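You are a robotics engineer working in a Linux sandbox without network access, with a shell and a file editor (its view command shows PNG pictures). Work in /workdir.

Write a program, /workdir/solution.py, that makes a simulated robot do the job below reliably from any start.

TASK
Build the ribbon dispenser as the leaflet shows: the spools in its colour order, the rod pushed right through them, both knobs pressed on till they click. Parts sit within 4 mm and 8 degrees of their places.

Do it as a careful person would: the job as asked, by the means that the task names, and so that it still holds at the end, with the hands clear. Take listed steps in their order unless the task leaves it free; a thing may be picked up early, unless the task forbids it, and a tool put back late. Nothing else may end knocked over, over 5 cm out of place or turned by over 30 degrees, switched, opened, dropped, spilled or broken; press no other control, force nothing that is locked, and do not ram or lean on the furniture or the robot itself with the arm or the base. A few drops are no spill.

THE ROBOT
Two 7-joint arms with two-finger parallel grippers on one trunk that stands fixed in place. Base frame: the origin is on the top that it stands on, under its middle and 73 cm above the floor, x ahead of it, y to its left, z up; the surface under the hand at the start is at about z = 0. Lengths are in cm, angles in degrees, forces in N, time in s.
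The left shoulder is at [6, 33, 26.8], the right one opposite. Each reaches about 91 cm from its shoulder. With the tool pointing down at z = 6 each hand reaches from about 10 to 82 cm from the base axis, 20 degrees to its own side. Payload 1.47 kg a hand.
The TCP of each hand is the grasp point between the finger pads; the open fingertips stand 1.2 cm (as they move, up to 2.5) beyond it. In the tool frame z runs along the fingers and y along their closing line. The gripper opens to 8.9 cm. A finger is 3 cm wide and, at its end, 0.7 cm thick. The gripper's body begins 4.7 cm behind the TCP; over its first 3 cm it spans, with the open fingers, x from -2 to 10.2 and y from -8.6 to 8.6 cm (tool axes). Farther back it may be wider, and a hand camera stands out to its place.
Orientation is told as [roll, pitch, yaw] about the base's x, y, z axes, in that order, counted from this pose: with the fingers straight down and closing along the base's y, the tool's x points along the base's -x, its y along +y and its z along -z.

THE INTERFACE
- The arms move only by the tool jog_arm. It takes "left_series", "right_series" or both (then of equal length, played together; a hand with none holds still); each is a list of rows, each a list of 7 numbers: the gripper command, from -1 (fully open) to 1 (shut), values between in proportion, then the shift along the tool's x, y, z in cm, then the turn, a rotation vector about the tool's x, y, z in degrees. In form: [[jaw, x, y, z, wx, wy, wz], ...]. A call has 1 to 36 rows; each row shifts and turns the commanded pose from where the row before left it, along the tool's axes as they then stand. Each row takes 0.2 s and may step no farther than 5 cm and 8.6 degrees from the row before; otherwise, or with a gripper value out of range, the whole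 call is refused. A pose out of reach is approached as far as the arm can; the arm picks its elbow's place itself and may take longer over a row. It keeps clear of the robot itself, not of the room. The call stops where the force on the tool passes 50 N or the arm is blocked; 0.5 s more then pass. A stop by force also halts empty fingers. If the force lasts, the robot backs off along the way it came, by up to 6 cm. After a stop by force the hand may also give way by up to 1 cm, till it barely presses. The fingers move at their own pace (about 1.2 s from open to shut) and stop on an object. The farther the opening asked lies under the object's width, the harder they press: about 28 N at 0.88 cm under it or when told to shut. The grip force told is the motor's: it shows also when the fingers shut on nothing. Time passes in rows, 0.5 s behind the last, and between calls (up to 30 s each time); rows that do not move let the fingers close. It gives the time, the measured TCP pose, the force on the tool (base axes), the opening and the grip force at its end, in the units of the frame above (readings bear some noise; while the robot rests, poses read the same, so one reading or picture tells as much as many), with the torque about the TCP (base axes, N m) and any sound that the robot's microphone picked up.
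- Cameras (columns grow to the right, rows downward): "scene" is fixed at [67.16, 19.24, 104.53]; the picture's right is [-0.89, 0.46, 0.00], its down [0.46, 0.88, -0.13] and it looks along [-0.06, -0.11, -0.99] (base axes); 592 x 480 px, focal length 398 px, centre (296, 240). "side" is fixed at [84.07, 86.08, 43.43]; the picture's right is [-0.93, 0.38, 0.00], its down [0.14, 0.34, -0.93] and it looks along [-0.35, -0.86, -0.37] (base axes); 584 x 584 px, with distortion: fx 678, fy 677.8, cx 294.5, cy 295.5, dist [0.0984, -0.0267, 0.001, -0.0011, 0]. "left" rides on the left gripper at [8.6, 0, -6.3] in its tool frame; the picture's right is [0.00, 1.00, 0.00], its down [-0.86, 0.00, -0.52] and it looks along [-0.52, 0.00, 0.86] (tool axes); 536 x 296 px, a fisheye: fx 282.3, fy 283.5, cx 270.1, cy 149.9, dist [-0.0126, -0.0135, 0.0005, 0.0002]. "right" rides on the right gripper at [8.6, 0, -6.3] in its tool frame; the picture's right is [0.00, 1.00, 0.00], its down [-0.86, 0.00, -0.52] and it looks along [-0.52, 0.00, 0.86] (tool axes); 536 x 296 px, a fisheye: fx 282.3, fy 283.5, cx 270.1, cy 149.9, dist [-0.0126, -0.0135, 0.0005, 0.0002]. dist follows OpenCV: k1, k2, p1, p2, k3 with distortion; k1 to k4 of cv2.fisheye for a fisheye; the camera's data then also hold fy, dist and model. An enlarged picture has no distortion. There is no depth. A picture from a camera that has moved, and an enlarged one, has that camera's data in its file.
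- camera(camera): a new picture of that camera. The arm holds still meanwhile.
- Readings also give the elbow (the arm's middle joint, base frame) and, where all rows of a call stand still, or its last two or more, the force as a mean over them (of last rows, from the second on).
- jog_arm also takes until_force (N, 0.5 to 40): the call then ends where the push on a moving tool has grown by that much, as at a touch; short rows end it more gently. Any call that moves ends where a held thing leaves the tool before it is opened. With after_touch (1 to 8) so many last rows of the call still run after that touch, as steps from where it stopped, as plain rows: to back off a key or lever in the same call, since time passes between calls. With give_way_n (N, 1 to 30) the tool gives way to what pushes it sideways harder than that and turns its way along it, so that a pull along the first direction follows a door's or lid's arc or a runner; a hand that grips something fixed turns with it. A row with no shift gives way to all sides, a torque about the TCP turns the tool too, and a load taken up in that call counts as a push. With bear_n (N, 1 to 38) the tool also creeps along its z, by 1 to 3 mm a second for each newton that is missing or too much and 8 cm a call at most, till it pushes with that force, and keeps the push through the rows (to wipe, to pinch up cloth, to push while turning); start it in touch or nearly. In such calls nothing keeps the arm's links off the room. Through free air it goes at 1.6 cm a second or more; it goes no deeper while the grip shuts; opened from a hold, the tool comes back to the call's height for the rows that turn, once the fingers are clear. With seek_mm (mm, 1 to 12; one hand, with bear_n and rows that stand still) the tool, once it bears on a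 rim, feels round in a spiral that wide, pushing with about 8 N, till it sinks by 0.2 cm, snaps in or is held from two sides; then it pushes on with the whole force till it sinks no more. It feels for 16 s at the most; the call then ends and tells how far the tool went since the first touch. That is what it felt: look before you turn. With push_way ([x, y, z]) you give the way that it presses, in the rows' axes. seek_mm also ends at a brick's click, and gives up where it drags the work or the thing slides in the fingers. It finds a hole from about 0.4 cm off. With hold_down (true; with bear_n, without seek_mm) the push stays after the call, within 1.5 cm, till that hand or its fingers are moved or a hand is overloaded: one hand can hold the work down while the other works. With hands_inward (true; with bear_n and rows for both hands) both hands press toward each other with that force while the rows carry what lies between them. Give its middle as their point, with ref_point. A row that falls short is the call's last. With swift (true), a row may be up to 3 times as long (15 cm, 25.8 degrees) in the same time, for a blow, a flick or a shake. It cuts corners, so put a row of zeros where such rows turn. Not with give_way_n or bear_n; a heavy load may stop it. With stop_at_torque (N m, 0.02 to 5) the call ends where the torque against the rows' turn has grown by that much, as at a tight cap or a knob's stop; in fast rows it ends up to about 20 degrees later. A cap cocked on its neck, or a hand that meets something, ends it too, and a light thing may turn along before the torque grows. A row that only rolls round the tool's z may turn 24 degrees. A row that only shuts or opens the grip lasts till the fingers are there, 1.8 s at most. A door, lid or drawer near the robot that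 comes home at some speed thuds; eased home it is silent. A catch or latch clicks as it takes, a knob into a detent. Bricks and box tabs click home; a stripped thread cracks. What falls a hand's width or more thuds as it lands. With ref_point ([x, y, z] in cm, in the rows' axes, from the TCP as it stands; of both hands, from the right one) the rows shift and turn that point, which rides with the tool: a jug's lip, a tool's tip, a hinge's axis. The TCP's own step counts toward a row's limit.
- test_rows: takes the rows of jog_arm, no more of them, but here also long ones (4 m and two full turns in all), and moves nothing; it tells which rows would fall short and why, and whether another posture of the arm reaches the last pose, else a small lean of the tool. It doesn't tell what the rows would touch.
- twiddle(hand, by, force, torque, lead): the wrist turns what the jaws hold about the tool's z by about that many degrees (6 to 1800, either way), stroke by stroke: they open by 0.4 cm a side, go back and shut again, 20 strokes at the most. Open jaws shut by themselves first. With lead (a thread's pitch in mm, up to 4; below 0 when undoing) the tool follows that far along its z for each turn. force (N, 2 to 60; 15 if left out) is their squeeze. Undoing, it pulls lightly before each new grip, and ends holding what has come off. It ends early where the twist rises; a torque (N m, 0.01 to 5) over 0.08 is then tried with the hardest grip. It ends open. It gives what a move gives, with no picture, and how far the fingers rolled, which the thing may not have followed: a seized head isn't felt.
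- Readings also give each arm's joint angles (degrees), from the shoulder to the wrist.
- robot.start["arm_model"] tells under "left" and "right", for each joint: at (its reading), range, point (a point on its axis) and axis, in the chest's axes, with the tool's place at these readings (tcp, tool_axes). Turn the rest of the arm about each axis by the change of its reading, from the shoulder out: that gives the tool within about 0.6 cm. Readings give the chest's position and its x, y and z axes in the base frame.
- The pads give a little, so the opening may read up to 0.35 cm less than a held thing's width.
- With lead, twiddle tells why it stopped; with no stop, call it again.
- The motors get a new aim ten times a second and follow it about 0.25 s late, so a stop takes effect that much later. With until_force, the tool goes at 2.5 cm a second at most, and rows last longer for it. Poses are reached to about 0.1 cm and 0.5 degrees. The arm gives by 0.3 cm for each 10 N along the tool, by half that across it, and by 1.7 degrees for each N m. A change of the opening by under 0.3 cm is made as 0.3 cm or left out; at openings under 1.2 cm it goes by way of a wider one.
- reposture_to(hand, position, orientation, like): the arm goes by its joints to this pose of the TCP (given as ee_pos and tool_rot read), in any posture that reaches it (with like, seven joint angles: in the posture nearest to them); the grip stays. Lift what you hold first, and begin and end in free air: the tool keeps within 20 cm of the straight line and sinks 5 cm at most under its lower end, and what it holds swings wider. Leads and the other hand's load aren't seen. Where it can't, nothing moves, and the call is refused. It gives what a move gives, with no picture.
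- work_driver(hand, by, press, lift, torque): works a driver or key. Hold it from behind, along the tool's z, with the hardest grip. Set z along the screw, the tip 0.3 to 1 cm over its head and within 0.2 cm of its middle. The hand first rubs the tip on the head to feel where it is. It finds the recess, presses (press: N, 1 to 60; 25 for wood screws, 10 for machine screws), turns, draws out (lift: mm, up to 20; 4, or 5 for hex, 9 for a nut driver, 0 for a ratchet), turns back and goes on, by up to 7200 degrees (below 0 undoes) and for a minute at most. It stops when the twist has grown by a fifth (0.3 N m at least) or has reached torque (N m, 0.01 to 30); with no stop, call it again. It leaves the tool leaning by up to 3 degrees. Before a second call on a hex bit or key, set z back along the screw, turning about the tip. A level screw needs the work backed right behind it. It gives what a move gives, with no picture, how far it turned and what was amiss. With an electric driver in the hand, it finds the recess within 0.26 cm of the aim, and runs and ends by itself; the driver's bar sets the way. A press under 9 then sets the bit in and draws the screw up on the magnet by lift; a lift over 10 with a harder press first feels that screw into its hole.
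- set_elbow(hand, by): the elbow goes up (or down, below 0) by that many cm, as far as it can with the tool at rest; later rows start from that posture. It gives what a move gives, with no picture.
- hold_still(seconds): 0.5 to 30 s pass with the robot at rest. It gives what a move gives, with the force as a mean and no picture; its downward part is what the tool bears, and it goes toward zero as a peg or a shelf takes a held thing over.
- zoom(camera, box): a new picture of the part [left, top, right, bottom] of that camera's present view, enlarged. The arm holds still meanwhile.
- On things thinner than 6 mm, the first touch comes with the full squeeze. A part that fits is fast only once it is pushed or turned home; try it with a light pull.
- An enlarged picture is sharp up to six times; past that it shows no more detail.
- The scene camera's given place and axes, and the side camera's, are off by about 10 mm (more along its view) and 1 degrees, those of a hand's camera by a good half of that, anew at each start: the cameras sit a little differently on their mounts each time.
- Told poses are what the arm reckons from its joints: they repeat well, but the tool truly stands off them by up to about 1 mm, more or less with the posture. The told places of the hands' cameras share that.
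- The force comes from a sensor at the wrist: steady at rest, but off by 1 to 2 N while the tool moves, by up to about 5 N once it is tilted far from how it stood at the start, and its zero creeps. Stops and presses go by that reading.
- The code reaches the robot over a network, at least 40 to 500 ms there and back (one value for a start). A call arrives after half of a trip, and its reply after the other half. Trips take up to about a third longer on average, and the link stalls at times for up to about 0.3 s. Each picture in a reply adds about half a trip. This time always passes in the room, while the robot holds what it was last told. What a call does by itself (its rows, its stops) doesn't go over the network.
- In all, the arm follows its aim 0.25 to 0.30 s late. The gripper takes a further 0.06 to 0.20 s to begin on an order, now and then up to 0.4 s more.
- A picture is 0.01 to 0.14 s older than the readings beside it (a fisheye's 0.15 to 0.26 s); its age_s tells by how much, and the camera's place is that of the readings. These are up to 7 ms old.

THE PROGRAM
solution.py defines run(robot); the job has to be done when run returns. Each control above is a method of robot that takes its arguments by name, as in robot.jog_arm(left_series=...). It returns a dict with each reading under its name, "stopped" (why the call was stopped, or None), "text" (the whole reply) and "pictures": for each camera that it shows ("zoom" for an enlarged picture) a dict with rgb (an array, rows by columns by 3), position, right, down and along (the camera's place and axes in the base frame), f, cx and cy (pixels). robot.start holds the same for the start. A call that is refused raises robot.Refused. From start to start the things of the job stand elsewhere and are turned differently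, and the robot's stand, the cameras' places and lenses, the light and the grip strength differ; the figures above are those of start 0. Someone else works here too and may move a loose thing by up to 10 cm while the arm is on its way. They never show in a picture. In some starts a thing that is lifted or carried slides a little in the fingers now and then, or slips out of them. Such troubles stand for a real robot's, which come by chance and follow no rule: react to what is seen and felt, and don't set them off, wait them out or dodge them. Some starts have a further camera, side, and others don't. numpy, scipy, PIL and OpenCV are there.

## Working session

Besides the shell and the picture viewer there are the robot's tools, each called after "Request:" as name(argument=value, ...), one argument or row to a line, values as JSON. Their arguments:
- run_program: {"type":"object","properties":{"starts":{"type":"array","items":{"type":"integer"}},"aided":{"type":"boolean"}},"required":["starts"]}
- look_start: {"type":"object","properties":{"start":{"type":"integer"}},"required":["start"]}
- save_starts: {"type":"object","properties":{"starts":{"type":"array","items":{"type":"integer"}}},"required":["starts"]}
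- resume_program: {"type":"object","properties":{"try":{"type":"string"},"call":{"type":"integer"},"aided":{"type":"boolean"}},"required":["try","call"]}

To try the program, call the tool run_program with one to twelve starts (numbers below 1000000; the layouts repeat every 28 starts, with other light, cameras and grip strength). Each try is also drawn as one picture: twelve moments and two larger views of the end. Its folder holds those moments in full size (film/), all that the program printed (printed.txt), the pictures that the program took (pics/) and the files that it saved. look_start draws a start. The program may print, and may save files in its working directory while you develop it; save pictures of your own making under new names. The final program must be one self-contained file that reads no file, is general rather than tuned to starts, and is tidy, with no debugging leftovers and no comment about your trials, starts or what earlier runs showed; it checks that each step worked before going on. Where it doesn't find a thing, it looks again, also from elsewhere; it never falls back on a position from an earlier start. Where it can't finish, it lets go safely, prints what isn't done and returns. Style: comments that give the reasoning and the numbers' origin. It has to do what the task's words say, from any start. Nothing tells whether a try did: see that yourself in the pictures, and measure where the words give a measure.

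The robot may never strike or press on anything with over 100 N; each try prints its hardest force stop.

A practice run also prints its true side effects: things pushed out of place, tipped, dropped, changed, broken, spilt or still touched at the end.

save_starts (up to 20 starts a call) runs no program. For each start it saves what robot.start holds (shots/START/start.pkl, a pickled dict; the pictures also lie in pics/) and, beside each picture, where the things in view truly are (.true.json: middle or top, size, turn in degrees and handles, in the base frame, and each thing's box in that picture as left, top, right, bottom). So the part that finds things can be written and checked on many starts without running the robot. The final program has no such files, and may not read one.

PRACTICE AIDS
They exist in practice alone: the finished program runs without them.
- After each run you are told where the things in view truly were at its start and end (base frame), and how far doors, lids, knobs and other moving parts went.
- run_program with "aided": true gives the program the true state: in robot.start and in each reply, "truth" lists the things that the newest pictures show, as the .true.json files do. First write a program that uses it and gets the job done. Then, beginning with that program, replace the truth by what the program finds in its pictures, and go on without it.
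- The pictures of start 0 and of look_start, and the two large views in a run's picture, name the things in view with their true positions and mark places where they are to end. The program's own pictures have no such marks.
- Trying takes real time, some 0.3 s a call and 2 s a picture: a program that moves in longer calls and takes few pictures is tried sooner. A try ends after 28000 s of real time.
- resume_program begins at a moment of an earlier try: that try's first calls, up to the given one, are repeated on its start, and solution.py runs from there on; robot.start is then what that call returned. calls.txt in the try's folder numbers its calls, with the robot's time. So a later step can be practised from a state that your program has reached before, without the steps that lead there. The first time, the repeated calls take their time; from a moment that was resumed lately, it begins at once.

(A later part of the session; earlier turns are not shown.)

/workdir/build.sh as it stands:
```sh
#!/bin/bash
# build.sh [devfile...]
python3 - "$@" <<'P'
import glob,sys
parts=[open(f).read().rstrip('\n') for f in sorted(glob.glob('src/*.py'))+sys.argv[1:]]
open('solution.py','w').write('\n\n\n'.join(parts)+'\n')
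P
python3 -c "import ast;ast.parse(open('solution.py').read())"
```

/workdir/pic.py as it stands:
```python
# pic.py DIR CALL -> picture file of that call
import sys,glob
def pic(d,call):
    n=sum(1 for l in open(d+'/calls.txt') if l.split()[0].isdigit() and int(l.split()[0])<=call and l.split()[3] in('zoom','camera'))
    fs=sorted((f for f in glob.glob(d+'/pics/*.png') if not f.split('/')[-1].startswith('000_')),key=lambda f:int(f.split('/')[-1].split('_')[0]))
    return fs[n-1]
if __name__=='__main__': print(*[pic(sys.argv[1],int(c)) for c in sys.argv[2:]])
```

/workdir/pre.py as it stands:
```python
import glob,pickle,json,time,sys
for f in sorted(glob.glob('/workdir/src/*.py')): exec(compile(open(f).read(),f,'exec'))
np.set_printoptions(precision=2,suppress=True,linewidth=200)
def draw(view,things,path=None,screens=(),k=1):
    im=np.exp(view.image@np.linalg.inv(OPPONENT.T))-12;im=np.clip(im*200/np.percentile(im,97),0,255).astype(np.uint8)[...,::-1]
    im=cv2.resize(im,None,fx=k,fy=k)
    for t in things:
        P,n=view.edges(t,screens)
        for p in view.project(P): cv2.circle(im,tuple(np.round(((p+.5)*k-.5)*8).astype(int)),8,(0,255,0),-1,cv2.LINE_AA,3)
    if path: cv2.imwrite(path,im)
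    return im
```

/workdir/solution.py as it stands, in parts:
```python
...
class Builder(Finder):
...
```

View /tmp/s2.png

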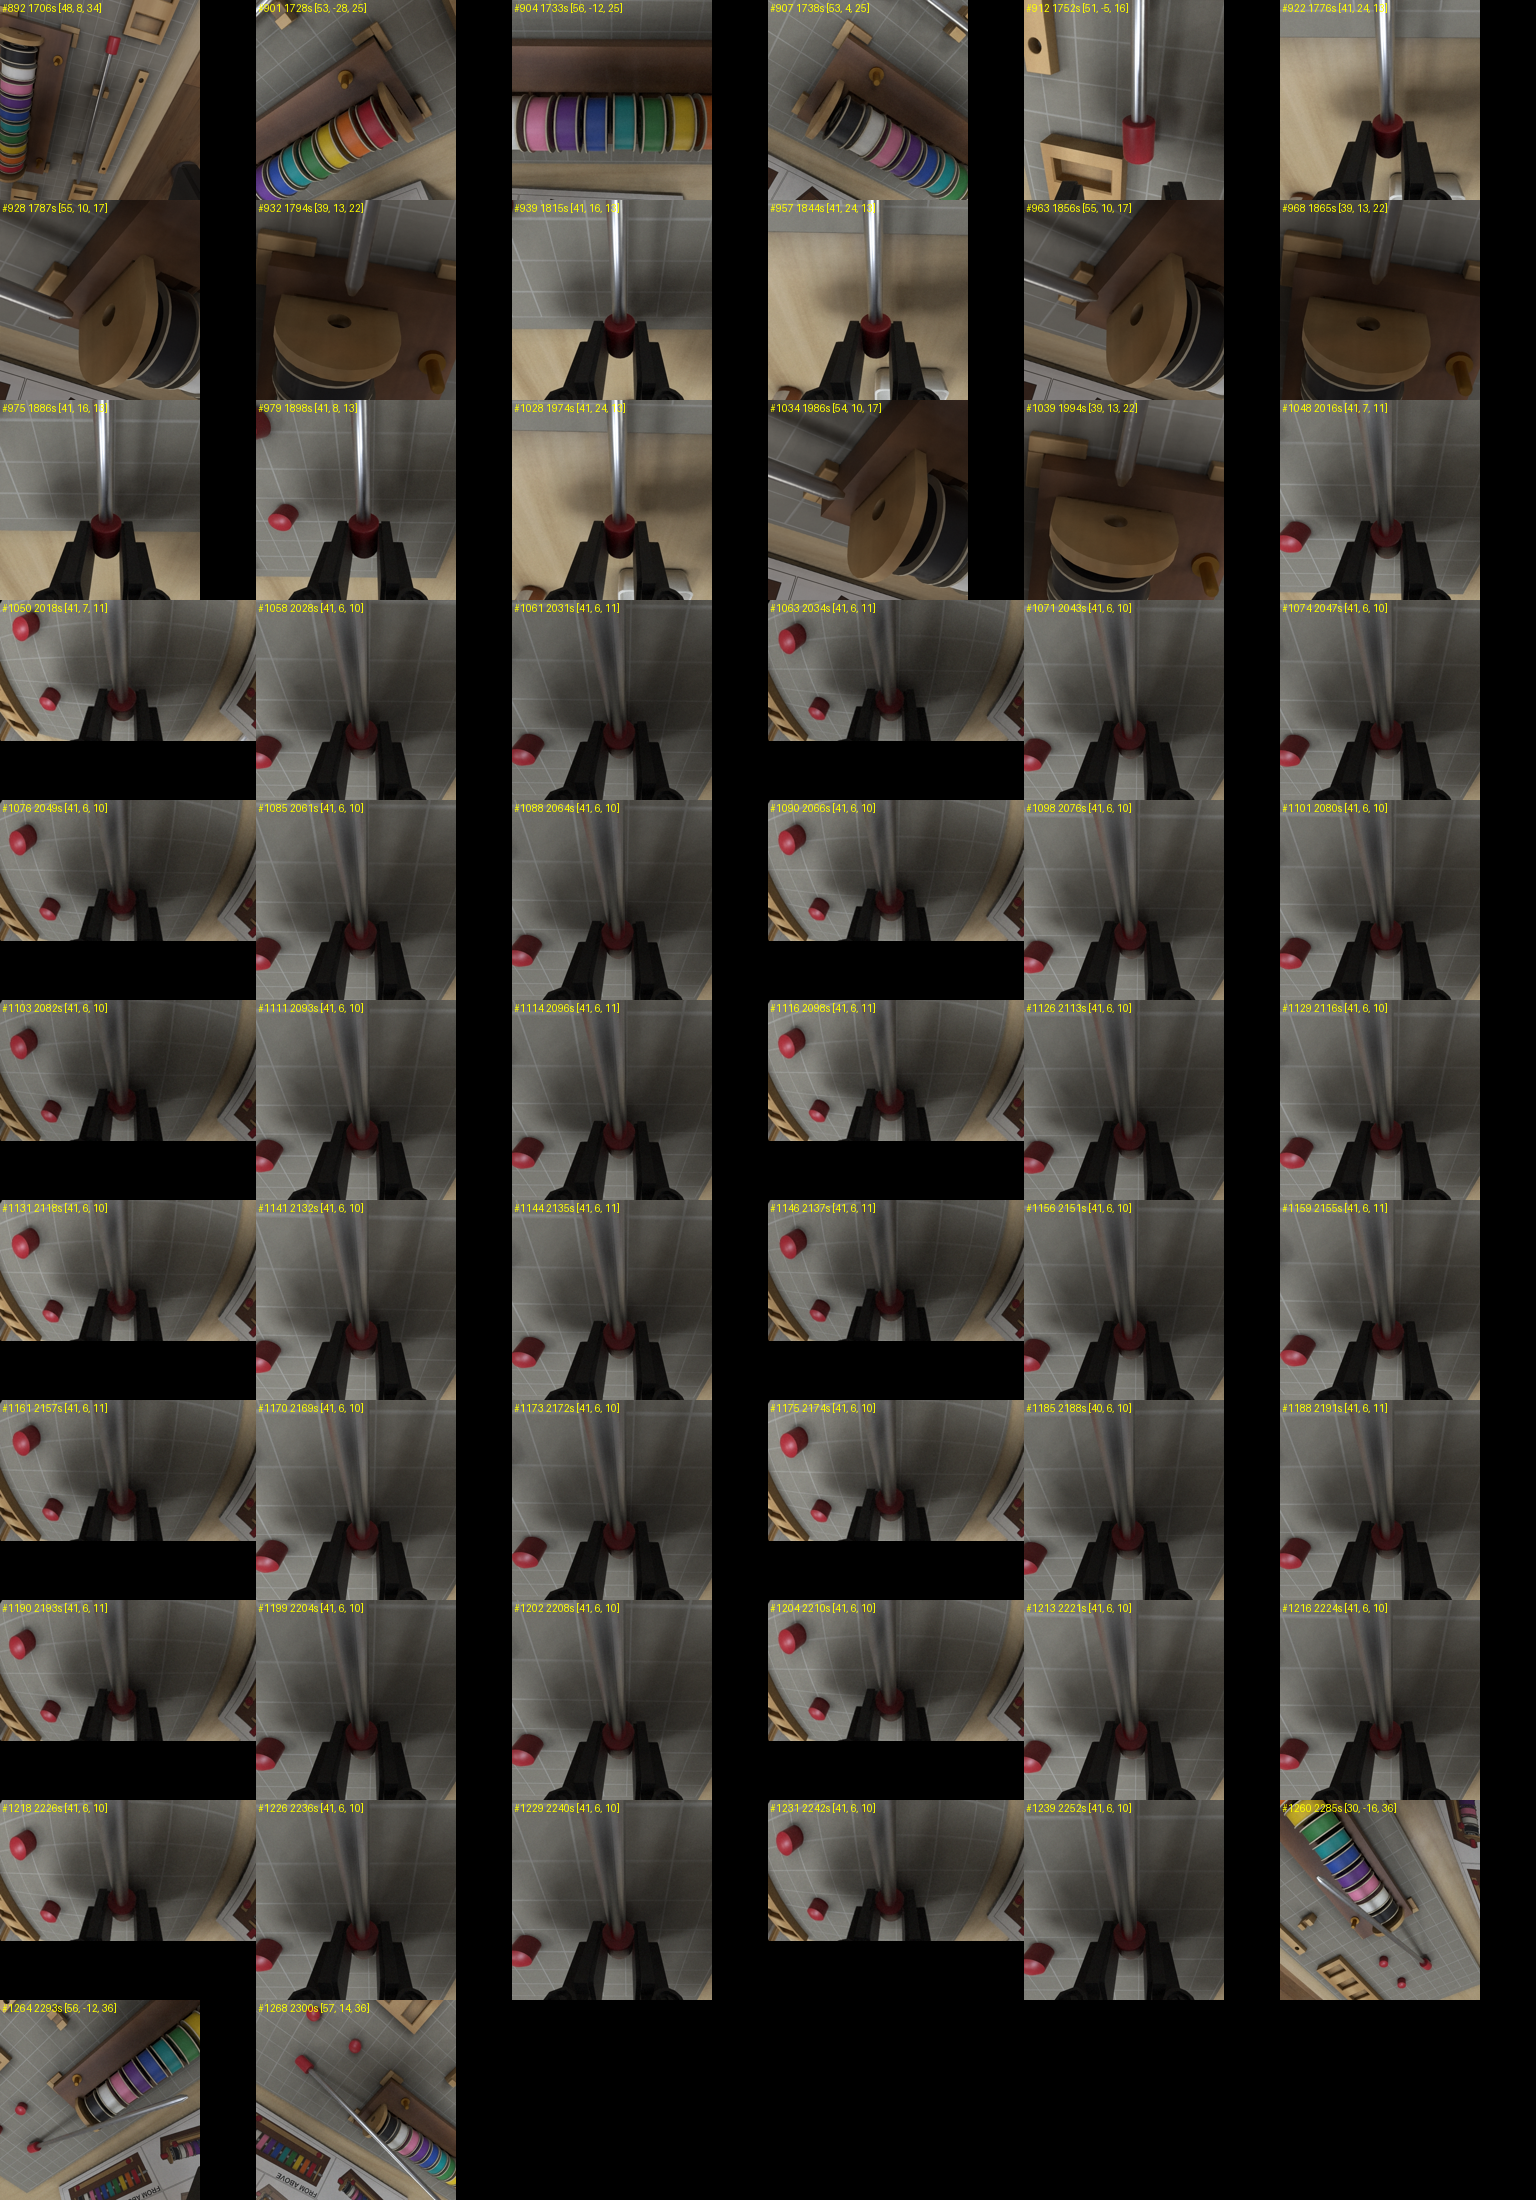

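```bash
cd /workdir && cp -r src src_ctx12 && cat devlog.py && cat off.py && cat t42.py && cat dev_x.py | head -30
```

```text
import pickle, time, traceback
np.set_printoptions(suppress=True, precision=2, linewidth=250)
_LOG = open('log.txt', 'w')
def log(*a):
    print(*[round(float(x), 2) if isinstance(x, (float, np.floating)) else 'STOP' if 'changed by as much' in str(x) else str(x).replace('np.float64', '').replace('array', '') for x in a], file=_LOG, flush=True)
class Spy:
    def __init__(s, robot):
        s.r = robot; s.start = robot.start; s.Refused = robot.Refused; s.n = 0; s.truth = None; s.t = 0; s.pics = 0; s.wall = {}; s.f = open('calls.pkl', 'wb'); s.t0 = time.time()
    def __getattr__(s, name):
        f = getattr(s.r, name)
        def call(**k):
            t0 = time.time(); r = f(**k); s.n += 1; s.t = r.get('t', s.t)
            s.wall[name] = s.wall.get(name, 0) + time.time() - t0
            if r.get('truth'): s.truth = r['truth']
            if r.get('pictures'): s.pics += 1
            else:
                pickle.dump((s.n, name, k, {a: b for a, b in r.items() if a not in ('pictures', 'truth')}), s.f); s.f.flush()
                extra = [l for l in r['text'].split('\n') if l.strip() and not any(l.startswith(p) for p in ('t:', 'left_', 'right_', 'chest', 'truth', 'left joints allow', 'right joints allow', 'hardest press', 'stops so far')) and 'changed by as much' not in l]
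                if extra: log('   #%d' % s.n, name, ' / '.join(extra)[:300])
            return r
        return call
def save_view(view, things, name, screens=()):
    im = np.exp(view.image @ np.linalg.inv(OPPONENT.T)) - 12
    im = np.ascontiguousarray(np.clip(im * 200 / np.percentile(im, 97), 0, 255).astype(np.uint8)[..., ::-1])
    for t in things:
        P, n = view.edges(t, screens)
        for p in view.project(P): cv2.circle(im, tuple(np.round(p * 8).astype(int)), 8, (0, 255, 0), -1, cv2.LINE_AA, 3)
    cv2.imwrite(name + '.jpg', im)
_B = []
_init0 = Builder.__init__
def _init(self, robot):
    _init0(self, robot); _B.append(self)
Builder.__init__ = _init
_VF = open('views.pkl', 'wb')
def dump_state(b):
    return dict(base=b.base.frame, leaflet=[t.frame for t in b.leaflet], scene_cam=b.first_view and b.first_view.camera, away=[h.side for h in b.away],
                holders=[([RACK.shape, PLATE_STAND.shape, ROD_RESTS.shape].index(h.shape), h.frame) for h in b.holders],
                parts=[(p.frame, p.home, p.done) for p in b.parts],
                hands=[dict(base=h.base, mount=h.mount, told_mount=h.told_mount, grey=h.grey, opening=h.opening, tool=h.tool, width=h.width,
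                            load=h.load and ([SPOOL, PLATE, ROD, BAR, KNOB].index(h.load.shape), h.load.frame)) for h in b.hands])
_look0 = Hand.look
def _look(self, points=None):
    v = _look0(self, points)
    pickle.dump((self.robot.n, self.side, dump_state(_B[0])), _VF); _VF.flush()
    return v
Hand.look = _look
exec(open('/workdir/pre.py').read())
def log(*a): print(*a)
def loadpic(j):
    p=json.load(open(j)); p['rgb']=np.ascontiguousarray(cv2.imread(j[:-4]+'png')[...,::-1]); return p
def scene_of(d,group=0):
    js=sorted(glob.glob(d+'/pics/*.json'),key=lambda j:int(j.split('/')[-1].split('_')[0])); js=[j for j in js if 'true' not in j]
    whole=loadpic([j for j in js if 'scene' in j and '/000_' not in j][0]); groups=[];last=-9
    for j in js:
        if 'zoom' in j and json.load(open(j))['position']==whole['position']:
            n=int(j.split('/')[-1].split('_')[0])
            if n>last+1: groups.append([])
            groups[-1].append(j);last=n
    return whole,[loadpic(j) for j in groups[group]]
def true_base(s):
    T=json.load(open(f'/workdir/shots/{s%28}/pics/000_scene.true.json'))['things']
    bar=[t for t in T if 'bar' in t['name']][0]
    return shift(*bar['centre'][:2],3.3)@turn(Z,bar['yaw']-90)@shift(-18.93),T
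import ast
sys.path.insert(0,"/workdir")
from pic import pic
def calls(d):
    f=open(d+'/calls.pkl','rb');C=[]
    while 1:
        try:C.append(pickle.load(f))
        except EOFError:return C
def calib(d,side):
    l=[l for l in open(d+'/log.txt') if l.startswith('calib '+side)][0]
    v=np.array(ast.literal_eval(l[l.index('['):l.index(']')+1]));h=float(l.split('] ')[1].split()[0])
    return v[:6],shift(v[6],v[7],h)@turn(Z,v[8])
def hand_view(d,call):
    "the View of a hand picture of a logged run"
    p=loadpic(pic(d,call)[:-3]+'json'); r=[r for n,_,_,r in calls(d) if n==call-1][0]
    side=min(('left','right'),key=lambda s:np.linalg.norm(np.subtract(r[s+'_ee_pos'],p['position'])))
    ms=[]
    for n,name,k,q in calls(d):
        if name=='hold_still' and len(ms)<12:
            try: pp=json.load(open(pic(d,n+1)[:-3]+'json'))
            except: continue
            if np.linalg.norm(np.subtract(q[side+'_ee_pos'],pp['position']))<12:
                ms.append(inverse(pose(q[side+'_ee_pos'],Rotation.from_euler('xyz',q[side+'_tool_rot'],degrees=True).as_matrix()@TOOL_AT_ZERO))@told_camera(pp))
    told=ms[0]@nudge(np.mean([difference(ms[0],m) for m in ms],axis=0))
    tool=pose(r[side+'_ee_pos'],(told_camera(p)@inverse(told))[:3,:3]); m,B=calib(d,side)
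    v=View(p,tool@told@nudge(m),tool,[Thing(finger_screen(round(r[side+'_width'],1)),tool)]); v.base=B; v.side=side
    return v
def tool_of(q,side): return pose(q[side+'_ee_pos'],Rotation.from_euler('xyz',q[side+'_tool_rot'],degrees=True).as_matrix()@TOOL_AT_ZERO)
def exact_view(d,call):
    "needs shots/<start>"
    st=pickle.load(open('/workdir/shots/%s/start.pkl'%d.split('start')[-1],'rb'))
    p=loadpic(pic(d,call)[:-3]+'json'); r=[r for n,_,_,r in calls(d) if n==call-1][0]
    side=min(('left','right'),key=lambda s:np.linalg.norm(np.subtract(r[s+'_ee_pos'],p['position'])))
    told=inverse(tool_of(st,side))@told_camera(json.load(open(pic(d,1 if side=='left' else 2)[:-3]+'json')))
    tool=pose(r[side+'_ee_pos'],(told_camera(p)@inverse(told))[:3,:3]); m,B=calib(d,side)
    v=View(p,tool@told@nudge(m),tool,[Thing(finger_screen(round(r[side+'_width'],1)),tool)]); v.base=B; v.side=side; return v
def zoom_calls(d): return [int(l.split()[0]) for l in open(d+'/calls.txt') if l.split()[0].isdigit() and l.split()[3]=='zoom']
def states(d):
    f=open(d+'/views.pkl','rb');C={}
    while 1:
        try: n,side,s=pickle.load(f); C[n]=(side,s)
        except EOFError:return C
class FakeRobot:
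    def __init__(s,n): s.start=pickle.load(open(f'/workdir/shots/{n%28}/start.pkl','rb')); s.n=0
    def camera(s,camera): return s.start
def restore(b,s):
    b.base.frame=s['base']; b.ground=[Thing(MAT,s['base']),Thing(TABLE,s['base'])]; b.scene_fix=s.get('scene_fix'); b.scene_cam=s.get('scene_cam')
    b.leaflet=[Thing((LEAFLET,LEAFLET_FOOT)[i%2],f) for i,f in enumerate(s['leaflet'])]
    b.holders=[Thing([RACK,PLATE_STAND,ROD_RESTS][i].shape,f) for i,f in s['holders']]
    b.parts=parts_in_order(list(RIBBONS))
    for p,x in zip(b.parts,s['parts']): p.frame,p.home,p.done=x
    for h,x in zip(b.hands,s['hands']):
        h.__dict__.update(x); h.load=x['load'] and Thing([SPOOL,PLATE,ROD,BAR,KNOB][x['load'][0]],x['load'][1])
def at(d,call):
    "builder, hand, view at a look of a logged run"
    side,s=states(d)[call]; b=Builder(FakeRobot(int(d.split('start')[-1]))); restore(b,s)
    h=b.hands[side=='right']; p=loadpic(pic(d,call)[:-3]+'json')
    return b,h,View(p,h.tool@h.mount,h.tool,[Thing(finger_screen(round(h.width,1)),h.tool)],h.grey)
exec(open('off.py').read())
save_view=lambda *a:None
for d in sys.argv[1:]:
    S=states(d); old=[l for l in open(d+'/log.txt') if l.startswith(' tip')]
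    ns=sorted({int(f.split('tip')[-1].split('_')[0]) for f in glob.glob(d+'/tip*.jpg')})
    for n,o in list(zip(ns,old))[:6]:
        c=sorted(m for m in S if m<=n)[-2:]; V=[at(d,m) for m in c]; b,helper,_=V[1]; it=iter(v[2] for v in V)
        hand=[h for h in b.hands if h is not helper][0]
        helper.look=lambda p:next(it); b.go_and_see=lambda *a,**k:True; b.park=lambda h:None
        log=lambda *a:print(d[-4:],round(a[3],2),a[4].round(2),'| was',o.split(']')[1])
        try: b.sight_tip(hand,b.parts[12])
        except Mishap as e: print(e)
def run(robot):
    robot = Spy(robot); robot.start = dict(robot.hold_still(seconds=0.5), arm_model=ARM_MODEL); b = Builder(robot)
    b.take_stock()
    v = b.first_view
    pickle.dump((dump_state(b), v), open('first.pkl', 'wb'))
    save_view(v, b.holders + [p for p in b.parts if p.frame is not None], 'stock')
```

```bash
cd /workdir && cat src/d_vision.py && grep -n -B2 -A12 "ROD_TIP" src/c_kit.py
```

```text
# --------------------------------------------------------------------------------------------------
# Vision: shapes are matched to the edges in pictures
# --------------------------------------------------------------------------------------------------

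# Brightness and two hue axes, from logarithms of R, G and B: so shade and exposure change only the first.
OPPONENT = np.array([[1, 1, 1], [3, -3, 0], [1.5, 1.5, -3]], np.float32) / 3
LOGARITHMS = np.log(np.arange(256, dtype=np.float32) + 12)  # 12 keeps the grain of dark parts down

# Brightness and hue (red - green, yellow - blue) of the ribbons against the grey mat, in light of a middling kind.
RIBBONS = {"red": (-0.1, 1.06, 0.29), "orange": (0.1, 0.52, 0.79), "yellow": (0.2, 0.12, 1.11),
           "green": (-0.1, -0.56, 0.09), "teal": (0.0, -0.96, -0.54), "blue": (0.0, -0.35, -0.81),
           "purple": (0.0, 0.38, -0.52), "pink": (0.5, 0.41, -0.06), "white": (0.7, -0.03, -0.06),
           "black": (-0.5, -0.02, -0.1)}
# Hues, and how far light and gloss may carry them.
PAINTS = {**{name: (colour[1:], 0.45) for name, colour in RIBBONS.items()},
          "walnut": ((0.22, 0.22), 0.24), "beech": ((0.26, 0.5), 0.37), "red": ((0.95, 0.3), 0.55)}


def name_ribbons(colours, names):
    """Pairs colours and names so that they agree best overall, as {index: name}; shade makes brightness count less."""
    misfit = np.linalg.norm((np.reshape(colours, (-1, 1, 3)) - [RIBBONS[name] for name in names]) * (0.3, 1, 1), axis=2)
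    return {i: names[j] for i, j in zip(*linear_sum_assignment(misfit ** 2)) if misfit[i, j] < 0.5}


def told_camera(picture):
    axes = np.stack([picture["right"], picture["down"], picture["along"]], axis=1)
    return pose(picture["position"], Rotation.from_matrix(axes).as_matrix())


def lens_pixels(picture, local):
    """Where points in the camera's axes fall in its picture, through its lens."""
    lens = np.array([[picture["f"], 0, picture["cx"]], [0, picture.get("fy", picture["f"]), picture["cy"]], [0, 0, 1]])
    project = cv2.fisheye.projectPoints if picture.get("model") == "fisheye" else cv2.projectPoints
    distortion = np.array(picture.get("dist", np.zeros(5)), float)
    return project(np.array(local, float).reshape(-1, 1, 3), np.zeros(3), np.zeros(3), lens, distortion)[0][:, 0]


def sample(image, pixels):
    """The image's values at a 2-D array of pixels; zero outside."""
    pixels = pixels.astype(np.float32)
    return np.concatenate([cv2.remap(image, pixels[row:row + 30000], None, cv2.INTER_LINEAR)
                           for row in range(0, len(pixels), 30000)])  # remap takes under 32767 rows


def edge_directions(image, smooth):
    """Each pixel's edge direction as a doubled angle, near length 1 on any clear edge."""
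    faint = 0.04 / np.hypot(1.6, smooth)  # the slope of a step of a tenth in brightness
    field, margin = np.empty((*image.shape[:2], 2), np.float32), int(4 * smooth + 3)
    for top in range(0, len(image), 150):  # band by band, to save memory
        band = cv2.GaussianBlur(image[max(top - margin, 0):top + 150 + margin], (0, 0), smooth)
        dx, dy = (cv2.Sobel(band, cv2.CV_32F, *way, scale=1 / 8)[min(top, margin):][:150] for way in ((1, 0), (0, 1)))
        xx, yy, xy = (np.einsum("ijk,ijk->ij", *pair) for pair in ((dx, dx), (dy, dy), (dx, dy)))
        field[top:top + 150] = np.dstack([xx - yy, 2 * xy]) / (xx + yy + np.float32(faint ** 2))[..., None]
    return field


class View:
    """A picture freed of distortion, with its camera's pose and the fingers that stand in it."""

    def __init__(self, picture, camera, tool=None, fingers=(), grey=(0, 0)):
        self.camera, self.tool, self.fingers, self.grey = camera, tool, list(fingers), grey
        self.focal, self.centre = picture["f"], np.array([picture["cx"], picture["cy"]]) - 0.5
        image = LOGARITHMS[picture["rgb"]] @ OPPONENT.T
        self.valid = np.ones(image.shape[:2], np.uint8)
        if picture.get("model"):
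            rows, columns = (int(1.35 * size) for size in image.shape[:2])  # room for the unbent corners
            self.centre = np.array([columns, rows]) / 2
            rays = grid(np.arange(columns) - self.centre[0], np.arange(rows) - self.centre[1], [self.focal])
            source = lens_pixels(picture, rays).reshape(columns, rows, 2).transpose(1, 0, 2) - 0.5
            image, self.valid = sample(image, source), sample(self.valid, source)
        self.valid = cv2.erode(self.valid, np.ones((9, 9)), borderType=cv2.BORDER_CONSTANT, borderValue=0)
        self.image = cv2.GaussianBlur(image, (0, 0), 0.8)
        self.heeded, self._fields = self.valid, {}
        self.earlier = None  # a view from the same place; with it, only what has changed since is searched

    @property
    def eye(self):
        return self.camera[:3, 3]

    def project(self, points):
        local = (points - self.eye) @ self.camera[:3, :3]
        return self.centre + self.focal * local[..., :2] / np.maximum(local[..., 2:], 0.1)

    def scale(self, points):
        """Pixels to the cm at these points."""
        return self.focal / max(np.median((np.atleast_2d(points) - self.eye) @ self.camera[:3, 2]), 3)

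    def leave_out(self, centres, radius):
        """Nothing counts as in sight where balls round these points stand in the picture."""
        for centre in centres:
            cv2.circle(self.valid, self.project(centre).astype(int).tolist(), int(radius * self.scale(centre)), 0, -1)

    def shows(self, points, screens=()):
        seen = sample(self.valid, self.project(points)[None])[0] > 0
        for screen in [*screens, *self.fingers]:
            if seen.any():
                seen[seen] = ~screen.hides(points[seen], self.eye)
        return seen

    def edges(self, thing, screens=None):
        """Edge points that face the eye, and their normals in the picture; with screens, only those in sight."""
        points, tangents = thing.shape.edges(apply(inverse(thing.frame), self.eye))
        points, tangents = apply(thing.frame, points), tangents @ thing.frame[:3, :3].T
        seen = ~thing.hides(points, self.eye) if screens is None else self.shows(points, [thing, *screens])
        points, tangents = points[seen], tangents[seen]
        return points, unit(self.project(points + 0.01 * tangents) - self.project(points))[:, ::-1] * (1, -1)

    def discount(self, things):
        """From now on, the edges that these known things account for speak for nothing else."""
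        self.heeded, self._fields = self.valid.copy(), {}
        if self.earlier:
            changes = (cv2.GaussianBlur(self.image[..., i] - self.earlier.image[..., i], (0, 0), 2) for i in range(3))
            changed = sum((change - np.median(change)) ** 2 for change in changes) > 0.1 ** 2  # grain makes up to 0.05
            self.heeded *= cv2.dilate(changed.astype(np.uint8), np.ones((25, 25)))
        for thing in things:
            for point, normal in zip(*self.edges(thing, things)):
                pixel, scale = self.project(point), self.scale(point)
                ends = np.round([pixel + side * scale * normal[::-1] * (1, -1) for side in (-0.4, 0.4)]).astype(int)
                cv2.line(self.heeded, *ends.tolist(), 0, int(0.35 * scale + 1))

    def field(self, blur):
        """The heeded edges' directions, smeared by blur pixels."""
        blur = round(2 ** (round(2 * np.log2(max(blur, 0.5))) / 2), 2)
        if blur not in self._fields:
            field = edge_directions(self.image, max(0.3, 0.4 * blur))
            field *= self.heeded[..., None]
            self._fields[blur] = cv2.GaussianBlur(field, (0, 0), 0.7 * blur, field)
        return self._fields[blur]

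    def agreement(self, pixels, normals, blur):
        """For each row of pixels: 1 where all lie on edges with these normals, about 0 on a blank or in clutter."""
        doubled = np.c_[normals[:, 0] ** 2 - normals[:, 1] ** 2, 2 * normals[:, 0] * normals[:, 1]]
        return sample(self.field(blur), pixels).reshape(len(pixels), -1) @ doubled.ravel() / len(normals)

    def nearest_edges(self, pixels, normals, reach):
        """The edge nearest to each pixel along its normal, to a fraction of a pixel, and its weight."""
        steps = spread(np.ceil(reach) + 1.5, 0.5)
        line = pixels[:, None] + steps[:, None] * normals[:, None]
        sideways = normals[:, None, ::-1] * (1, -1)
        profile = np.mean([sample(self.image, line + offset * sideways) for offset in (-2, -0.7, 0.7, 2)], axis=0)
        slope, steps = np.linalg.norm(profile[:, 2:] - profile[:, :-2], axis=2), steps[2:-2]
        before, here, after = slope[:, :-2], slope[:, 1:-1], slope[:, 2:]
        peak = (here >= before) & (here > after) & (here > 0.015) & (sample(self.valid, line[:, 2:-2]) > 0)
        best = np.argmax(peak * np.minimum(here, 0.1) * np.exp(-2 * (steps / reach) ** 2), axis=1)
        before, here, after, peak = (values[np.arange(len(best)), best] for values in (before, here, after, peak))
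        offset = peak * (steps[best] + 0.25 * (before - after) / np.minimum(before - 2 * here + after, -1e-9))
        return pixels + offset[:, None] * normals, peak * np.minimum(here / 0.07, 1)

    def colour(self, points, screens=()):
        """The median brightness and hue at those of the points that are in sight."""
        points = points[self.shows(points, screens)]
        if not len(points):
            return None
        return np.median(sample(self.image, self.project(points)[None])[0], axis=0) - (0, *self.grey)

    def painted(self, pixels, paint):
        """For each row of pixels, the share that has the paint's hue."""
        hue, slack = PAINTS[paint]
        return (np.linalg.norm(sample(self.image, pixels)[..., 1:] - self.grey - hue, axis=2) < slack).mean(1)


def scan(shape, frames, offsets, views, blur, screens=None, paint=None, peaks=1):
    """Tries each pose at each offset; gives each pose's best as (score, pose), the best first. blur is in cm.

    With a paint, only places that have it in the first view count. Without screens, nothing counts as out of sight.
    """
    found, first = [], views[0]
    for frame in frames:
        thing, tried = Thing(shape, frame), offsets
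        if paint:
            spots = apply(frame, shape.painted)
            spots = spots[~thing.hides(spots, first.eye) if screens is None else first.shows(spots, [thing, *screens])]
            if len(spots) > 2:
                tried = offsets[first.painted(first.project(some_of(spots, 9) + offsets[:, None]), paint) > 0.55]
        if not len(tried):
            continue
        scores = np.zeros(len(tried))
        for view in views:
            points, normals = (some_of(values, 40 + len(values) // 6) for values in view.edges(thing, screens))
            if len(points) >= 20:
                pixels = view.project(points + tried[:, None])
                scores += view.agreement(pixels, normals, blur * view.scale(points)) / len(views)
        for _ in range(peaks):
            best = tried[scores.argmax()]
            found.append((scores.max(), shift(*best) @ frame))
            scores[np.linalg.norm(tried - best, axis=1) < 6 * blur] = -1
    return sorted((entry for entry in found if entry[0] > 0), key=lambda entry: -entry[0])


class Fit(Thing):
    """A shape drawn on to the edges in some views, from a guess up to reach cm off.

    slack tells how far the guess may be off along and about the axes of pivot (the guess's own if none): it holds
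    what the pictures don't tell. quality is the share of the edges in sight that the pictures bear out.
    """

    def __init__(self, shape, guess, views, slack, screens=(), reach=0.25, pivot=None):
        super().__init__(shape, guess)
        self.quality, self.count, self.matches = 0.0, 0, []
        pivot = guess if pivot is None else pivot
        step, stiffness = np.zeros(6), np.diag(1 / np.square(slack))
        for distance in np.r_[np.geomspace(reach, 0.05, 6), 0.05]:
            self.matches = [match for view in views if (match := self._match(view, screens, distance))]
            if not self.matches:
                return
            here = pivot @ nudge(step)
            slopes, misses, weights, reaches = (np.concatenate(column) for column in zip(
                *[self._linearise(match, here) for match in self.matches]))
            change = np.zeros(6)
            for share in (0.6, 0.4, 0.3, 0.3):  # of the reach: farther misses are other edges, and fade out
                trust = weights / (1 + ((misses + slopes @ change) / (share * reaches)) ** 2) ** 2 / reaches ** 2
                change = -np.linalg.solve(slopes.T @ (slopes * trust[:, None]) + stiffness,
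                                          slopes.T @ (trust * misses) + stiffness @ step)
            step = difference(pivot, here @ nudge(change))
            self.frame = pivot @ nudge(step) @ inverse(pivot) @ guess
        self._grade(views, screens)

    def _match(self, view, screens, distance):
        points, normals = view.edges(self, screens)
        if len(points) < 12:
            return None
        reach = max(2.0, distance * view.scale(points))
        pixels, weights = view.nearest_edges(view.project(points), normals, reach)
        return view, apply(inverse(self.frame), points), pixels, normals, weights, reach

    def _linearise(self, match, pivot):
        view, local, pixels, normals, weights, reach = match
        points = apply(self.frame, local)
        misses = [((view.project(apply(pivot @ nudge(step) @ inverse(pivot), points)) - pixels) * normals).sum(1)
                  for step in np.vstack([np.zeros(6), 1e-4 * np.eye(6)])]
        return (np.array(misses[1:]) - misses[0]).T / 1e-4, misses[0], weights, np.full(len(weights), reach)

    def _grade(self, views, screens):
        total, self.count = 0.0, 0
        for view in views:
            points, normals = view.edges(self, screens)
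            if len(points):
                total += len(points) * view.agreement(view.project(points)[None], normals, 0.02 * view.scale(points))[0]
                self.count += len(points)
        self.quality = total / max(self.count, 40)  # a few points alone prove nothing


def best_fit(shape, frames, offsets, views, slack, screens=(), blur=0.12, tries=3, pivot=None, paint=None):
    """Scans round the poses and fits the most likely ones; of quality 0 where there is none."""
    likely = scan(shape, frames, offsets, views, blur, screens, paint, peaks=max(tries // len(frames), 1))
    fits = [Fit(shape, frame, views, slack, screens, 2 * blur, pivot) for _, frame in likely[:tries]]
    return max(fits, key=lambda fit: fit.quality, default=Fit(shape, frames[0], [], slack))


def find_base(view):
    """The base in a fixed camera's view: a reddish oblong on the grey mat whose edges fit. None if it isn't seen."""
    xs, ys, height = np.arange(10, 100), np.arange(-70, 71), MAT_HEIGHT + BASE_HEIGHT
    redness = sample(view.image[..., 1], view.project(grid(xs, ys, [height])).reshape(len(xs), len(ys), 2))
    redness = np.minimum(redness, 0.4)  # so that a bright red spool counts for no more than the wood
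    patch, likely = grid(spread(19, 1), spread(19, 1), [0]), []
    for yaw in range(0, 180, 5):
        x, y, _ = np.abs(apply(turn(Z, -yaw), patch)).T
        inside, around = (x < 4.5) & (y < 14), (x < 9) & (y < 18) & ((x > 6) | (y > 15.5))
        kernel = (inside / inside.sum() - around / around.sum()).reshape(39, 39).astype(np.float32)
        likely.append(cv2.filter2D(redness, -1, kernel))
    likely, fits = np.array(likely), []
    for _ in range(5):
        yaw, row, column = np.unravel_index(likely.argmax(), likely.shape)
        likely[:, max(row - 5, 0):row + 6, max(column - 5, 0):column + 6] = 0
        middle = shift(xs[row], ys[column], height) @ turn(Z, 5 * yaw)
        view.grey = mat_hue(view, middle @ shift(-1.4))
        frames = [middle @ turn(Z, side + spin) @ shift(-1.4) for side in (0, 180) for spin in spread(6, 2)]
        offsets = grid(spread(2.4, 0.3), spread(6, 0.3), [0]) @ middle[:3, :3].T
        fits.append(best_fit(BASE, frames, offsets, [view], (1, 1, 1, 0.1, 0.1, 3), blur=0.25, paint=BASE.paint))
    return max((fit for fit in fits if fit.quality > 0.25), key=lambda fit: fit.quality, default=None)


def mat_hue(view, base):
    """The hue that the mat round the base has in this view: the light's and the camera's colour cast."""
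    colour = view.colour(apply(base, grid((-5.5, 8, 9, 10), range(-10, 11), [-BASE_HEIGHT])), [Thing(BASE, base)])
    return view.grey if colour is None else colour[1:] + view.grey


def find_leaflet(view):
    """The leaflet's board, standing or fallen on its back: first by its dark drawings on paper, then by its edges."""
    brightness = cv2.GaussianBlur(view.image[..., 0], (0, 0), 0.6 * view.scale(np.array([30, 0, 10])))
    spots = np.vstack([LEAFLET_INK, LEAFLET_PAPER])
    pattern = np.r_[-np.ones(len(LEAFLET_INK)), np.ones(len(LEAFLET_PAPER))]
    places, likely = grid(np.arange(10, 75, 1.5), np.arange(-65, 66, 1.5), [0]), []
    for lie, yaw in itertools.product((LEAFLET_UPRIGHT, LEAFLET_FALLEN), range(-90, 91, 5)):
        frame = turn(Z, yaw) @ lie
        pixels = view.project(apply(frame, spots) + places[:, None])
        values, seen = sample(brightness, pixels), sample(view.valid, pixels) > 0
        values = seen * (values - (seen * values).sum(1, keepdims=True) / (seen.sum(1, keepdims=True) + 1e-9))
        scores = values @ pattern / np.sqrt((values ** 2).sum(1) + 0.5)
        likely.append((scores.max(), shift(*places[scores.argmax()]) @ frame))
    fits = []
    for _, frame in sorted(likely, key=lambda entry: -entry[0])[:4]:
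        frames = [pose(frame[:3, 3]) @ turn(Z, spin) @ pose(axes=frame[:3, :3]) for spin in spread(4, 2)]
        fits.append(best_fit(LEAFLET, frames, grid(spread(2, 0.4), spread(2, 0.4), spread(1.5, 1.5)), [view],
                             (1, 1, 0.3, 0.7, 0.7, 3), blur=0.35, pivot=pose(frame[:3, 3]), tries=2))
    return max((fit for fit in fits if fit.quality > 0.45), key=lambda fit: fit.quality, default=None)


def mosaic(whole, zooms, factor):
    """A camera's picture, larger by the factor, with the enlarged ones set into it."""
    def lens(picture):
        return np.array([[picture["f"], 0, picture["cx"] - 0.5], [0, picture["f"], picture["cy"] - 0.5], [0, 0, 1]])

    large = {name: factor * whole[name] for name in ("f", "cx", "cy")}
    large["rgb"] = cv2.resize(whole["rgb"], None, fx=factor, fy=factor)
    for zoom in zooms:
        cv2.warpAffine(zoom["rgb"], (lens(large) @ np.linalg.inv(lens(zoom)))[:2], large["rgb"].shape[1::-1],
                       large["rgb"], borderMode=cv2.BORDER_TRANSPARENT)
    return large
114-
115-
116:BASE, SPOOL, PLATE, ROD, ROD_TIP, BAR, KNOB = (make() for make in (
117-    base_shape, spool_shape, plate_shape, rod_shape, rod_tip_shape, bar_shape, knob_shape))
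118-
119-# In the base's axes, as its cleats are fixed to the mat.
120-MAT = Shape().block((-8.0, -38.7, -BASE_HEIGHT - MAT_HEIGHT), (22.5, 38.7, -BASE_HEIGHT))
121-TABLE = Shape().block((-200, -200, -20), (200, 200, -BASE_HEIGHT - MAT_HEIGHT))
122-# To both sides lies other people's work, with things as tall as the leaflet.
123-UNCHARTED = Shape().solid((-60, -200, -4), (28, -53, 24)).solid((-60, 53, -4), (28, 200, 24))
124-
125-
126-class Holder:
127-    """Blocks of beech on the mat that hold parts ready in their slots. It is looked for as a whole, with the parts."""
128-
```

```bash
cd /workdir && cat > dev_stop.py <<'E'
_sight0 = Builder.sight_tip
_count = [0]
class Enough(BaseException): pass
def _sight(self, hand, rod):
    _count[0] += 1
    if _count[0] > 4: raise Enough()
    return _sight0(self, hand, rod)
Builder.sight_tip = _sight
_run0 = run
def run(robot):
    try: _run0(robot)
    except Enough: print('enough')
E
./build.sh devlog.py dev_stop.py && python3 chk.py | head; sed -n 60,114p src/c_kit.py
```

```text
unused save_view n
dead __getattr__
undefined set()
    shape.solid((-2.0, -0.3, -3.0), (2.0, 0.3, 0))
    shape.paint, shape.painted = "beech", grid((-1.4, 1.4), (-0.3, 0.3), (-0.7, 0.8, 2.2))
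    return shape


def rod_shape():
    """Origin where the shaft leaves the handle, y from the tip to the handle."""
    shape = Shape(0.15, most=40)
    shape.circle(0.1 * Y, Y, 0.86)
    shape.circle(2.45 * Y, Y, 0.74)
    shape.round(0 * Y, 2.2 * Y, 0.89)
    shape.round(0 * Y, (0.6 - ROD_LENGTH) * Y, 0.37)
    shape.round((0.6 - ROD_LENGTH) * Y, -ROD_LENGTH * Y, 0.37, 0.13)
    shape.solid((-0.87, 0.03, -0.87), (0.87, 2.3, 0.87), 1)
    shape.solid((-0.36, 0.6 - ROD_LENGTH, -0.36), (0.36, 0, 0.36), 1)
    shape.paint, shape.painted = "red", np.vstack([apply(turn(Y, spin), grid((0.89,), (0.6, 1.2, 1.8), (0,)))
                                                   for spin in range(0, 360, 30)])
    return shape


def rod_tip_shape():
    """The rod's last 3 cm, origin at the tip. The shaft mirrors the room in stripes, so the cone counts more."""
    shape = Shape(0.03, most=20)
    shape.circle(0 * Y, Y, 0.13)
    shape.round(0 * Y, 0.6 * Y, 0.13, 0.37)
    shape.round(0.6 * Y, 3 * Y, 0.37)
    return shape.solid((-0.14, 0.03, -0.14), (0.14, 3, 0.14), 1)


def bar_shape():
    """Origin in the middle, y along the bar, z along its holes."""
    shape = Shape(0.15, most=30)
    for z in (-0.5, 0.5):
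        shape.rectangle(-0.795, 0.795, -11.98, 11.98, z)
        for side in (-1, 1):
            shape.circle(side * PIN_Y * Y + z * Z, Z, 0.4)
    shape.solid((-0.8, -11.98, -0.5), (0.8, 11.98, 0.5))
    shape.paint, shape.painted = "beech", np.vstack([grid((0,), range(-9, 10, 3), (-0.5, 0.5)),
                                                     grid((-0.8, 0.8), range(-9, 10, 6), (0,))])
    return shape


def knob_shape():
    """Origin in the mouth of its bore, z towards its dome."""
    shape = Shape(0.1)
    for z, radius in ((0, 0.38), (0, 0.9), (1.4, 0.9)):
        shape.circle(z * Z, Z, radius)
    shape.round(0 * Z, 1.4 * Z, 0.9)
    shape.round(1.4 * Z, 1.66 * Z, 0.9, 0.35)
    shape.solid((-0.9, -0.9, 0), (0.9, 0.9, 1.4), 2)
    shape.solid((-0.45, -0.45, 1.3), (0.45, 0.45, 1.65), 2)
    shape.paint, shape.painted = "red", np.vstack([apply(turn(Z, spin), [(0.9, 0, 0.7), (0.4, 0, 1.65)])
                                                   for spin in range(0, 360, 45)])
    return shape
```

Request:
run_program(
  starts=[8427],
)

```text
start 8427: the program ran to its end; ended at 1138 s after 585 calls; force stops 0; side effects: rb rod is still touched; picture: runs/053_start8427/film.png
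truly, at the start (base frame, cm): dispenser end plate middle [44.0, -42.0, 4.7], turned 90.0 degrees; dispenser end plate middle [44.0, -36.0, 4.7], turned 90.0 degrees; red ribbon spool middle [57.2, -34.8, 4.0], turned 90.0 degrees; orange ribbon spool middle [57.3, 15.0, 4.0], turned 90.0 degrees; yellow ribbon spool middle [57.2, -43.2, 4.0], turned 90.0 degrees; green ribbon spool middle [57.3, 6.6, 4.0], turned 90.0 degrees; teal ribbon spool middle [57.2, -30.6, 4.0], turned 90.0 degrees; blue ribbon spool middle [57.3, 23.4, 4.0], turned 90.0 degrees; purple ribbon spool middle [57.2, -47.4, 4.0], turned 90.0 degrees; pink ribbon spool middle [57.3, 19.2, 4.0], turned 90.0 degrees; white ribbon spool middle [57.2, -39.0, 4.0], turned 90.0 degrees; black ribbon spool middle [57.3, 10.8, 4.0], turned 90.0 degrees; dispenser rod middle [53.9, -12.1, 3.1], turned 90.0 degrees; ribbon guide bar middle [60.0, -12.0, 1.6], turned 90.0 degrees; push-on knob middle [48.0, 10.0, 2.0], turned 90.0 degrees; push-on knob middle [48.0, 17.0, 2.0], turned 90.0 degrees
truly, at the end (base frame, cm): dispenser end plate middle [41.0, -24.7, 4.9], turned 90.0 degrees; dispenser end plate middle [41.0, 0.9, 4.9], turned 90.0 degrees; red ribbon spool middle [41.0, -22.6, 4.8], turned 90.0 degrees; orange ribbon spool middle [41.0, -20.2, 4.8], turned 90.0 degrees; yellow ribbon spool middle [41.1, -17.8, 4.8], turned 90.0 degrees; green ribbon spool middle [40.9, -15.5, 4.8], turned 90.0 degrees; teal ribbon spool middle [41.0, -13.1, 4.8], turned 90.0 degrees; blue ribbon spool middle [41.2, -10.8, 4.8], turned 90.0 degrees; purple ribbon spool middle [41.1, -8.4, 4.8], turned 90.0 degrees; pink ribbon spool middle [40.9, -6.1, 4.8], turned 90.0 degrees; white ribbon spool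 middle [40.9, -3.7, 4.8], turned 90.0 degrees; black ribbon spool middle [40.8, -1.4, 4.8], turned 90.0 degrees; dispenser rod middle [41.0, 18.1, 4.8], turned 90.0 degrees; ribbon guide bar middle [60.0, -12.0, 1.6], turned 90.0 degrees; push-on knob middle [48.0, 10.0, 2.0], turned 90.0 degrees; push-on knob middle [48.0, 17.0, 2.0], turned 90.0 degrees
pink spool: the pink spool isn't in its place yet
black spool: the black spool isn't in its place yet
enough
```

```bash
cd /workdir; d=runs/053_start8427; sed -n '/== rod/,$p' $d/log.txt | cut -c1-220; grep calib $d/log.txt | cut -c1-200; ls $d/*.jpg; python3 - <<'E'
import glob
from PIL import Image
fs=sorted(glob.glob('/workdir/runs/053_start8427/tip*.jpg'))
ims=[Image.open(f) for f in fs]; print([i.size for i in ims])
W=400
im=Image.new('RGB',(W*4,W*2))
for k,i in enumerate(ims):
    i=i.copy(); i.thumbnail((W,W)); im.paste(i,(k//2*W,k%2*W))
im.save('/tmp/s3.png')
E
```

```text
== rod 0 call 488 t 932.9
 off rod 12.62 -1.7
plan rod left 5.56 (([  0.01, -10.  ,   0.  ]), (-57.51963706511361)) (([-0.,  0.,  0.]), (-49.83986859097095)) 2988 24
measure rod 0.83 [53.85  0.44  3.21] [-0.04 -0.46 -0.    0.    0.   -0.68]
 at False [-0.01 -0.06  0.04 -0.1   0.07 -0.13] [ 0.6 -0.8  0.3]
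 grip 1.82 [ 0.8 -0.9  0.2]
 load 0.65 [-0.01 -0.01  0.    0.    0.   -0.02] 1.82
  repostured right [ 23.8  21.   24.1 103.8  -7.4  63.5 -25.6] [ 43.7  19.4   1.6 103.9   1.2  63.1 -31.6] [ 16.5  -22.71  52.72]
 tip 0.61 [-0.06  0.02  0.02] 0.61 [ 0.12  0.07 -0.25]
 push True [[-0.06, 26.91, 0.04], [-0.05, -0.99, 0.02]] [1.1 0.9 0. ]
 load 0.75 [-0.04 -0.02  0.    0.    0.   -0.13] 1.82
  repostured right [ 27.1  12.7  21.  114.9  -5.7  53.5 -48.7] [ 43.   12.    4.2 114.8  -1.1  53.3 -51.9] [ 13.9  -25.09  54.41]
 tip 0.58 [-0.14  0.11  0.02] 0.58 [-0.1   0.06 -0.25]
 push True [[-0.01, 26.97, 0.04], [0.01, -0.93, -0.03]] [ 0.9  0.8 -0.1]
 load 0.77 [-0.    0.    0.    0.    0.   -0.07] 1.82
 tip 0.6 [-0.19  0.05  0.04] 0.57 [-0.19 -0.08 -0.23]
 push True [[-0.02, 26.86, -0.05], [0.05, -1.04, 0.15]] [ 0.8 -1.1 -0.9]
 load 0.77 [ 0.    0.    0.    0.    0.   -0.05] 1.82
  repostured right [ 23.5  21.3  24.8 103.6  -7.9  63.8 -25.2] [ 44.4  19.6   1.1 103.7   1.3  63.2 -31.6] [ 16.49 -22.61  52.61]
 tip 0.6 [-0.18  0.13  0.01] 0.59 [-0.17  0.06 -0.21]
 push True [[-0.02, 26.92, 0.02], [0.04, -0.98, -0.05]] [ 0.7 -1.   0.2]
 load 0.75 [-0.02 -0.   -0.    0.    0.   -0.08] 1.82
calib left [0.406, 0.352, 2.209, 0.218, -0.095, -0.551, 41.027, -12.088, -0.095] 3.31 [0.84, 0.86, 0.88, 0.86, 0.89, 0.9]
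calib right [0.229, 0.196, 0.914, -0.507, 0.309, -0.337, 41.243, -11.944, -0.216] 3.41 [0.82, 0.89, 0.86, 0.9, 0.81, 0.6]
runs/053_start8427/tip517_0.jpg
runs/053_start8427/tip517_1.jpg
runs/053_start8427/tip538_0.jpg
runs/053_start8427/tip538_1.jpg
runs/053_start8427/tip556_0.jpg
runs/053_start8427/tip556_1.jpg
runs/053_start8427/tip575_0.jpg
runs/053_start8427/tip575_1.jpg
[(536, 536), (536, 536), (536, 536), (536, 536), (536, 536), (536, 536), (536, 536), (536, 536)]
```

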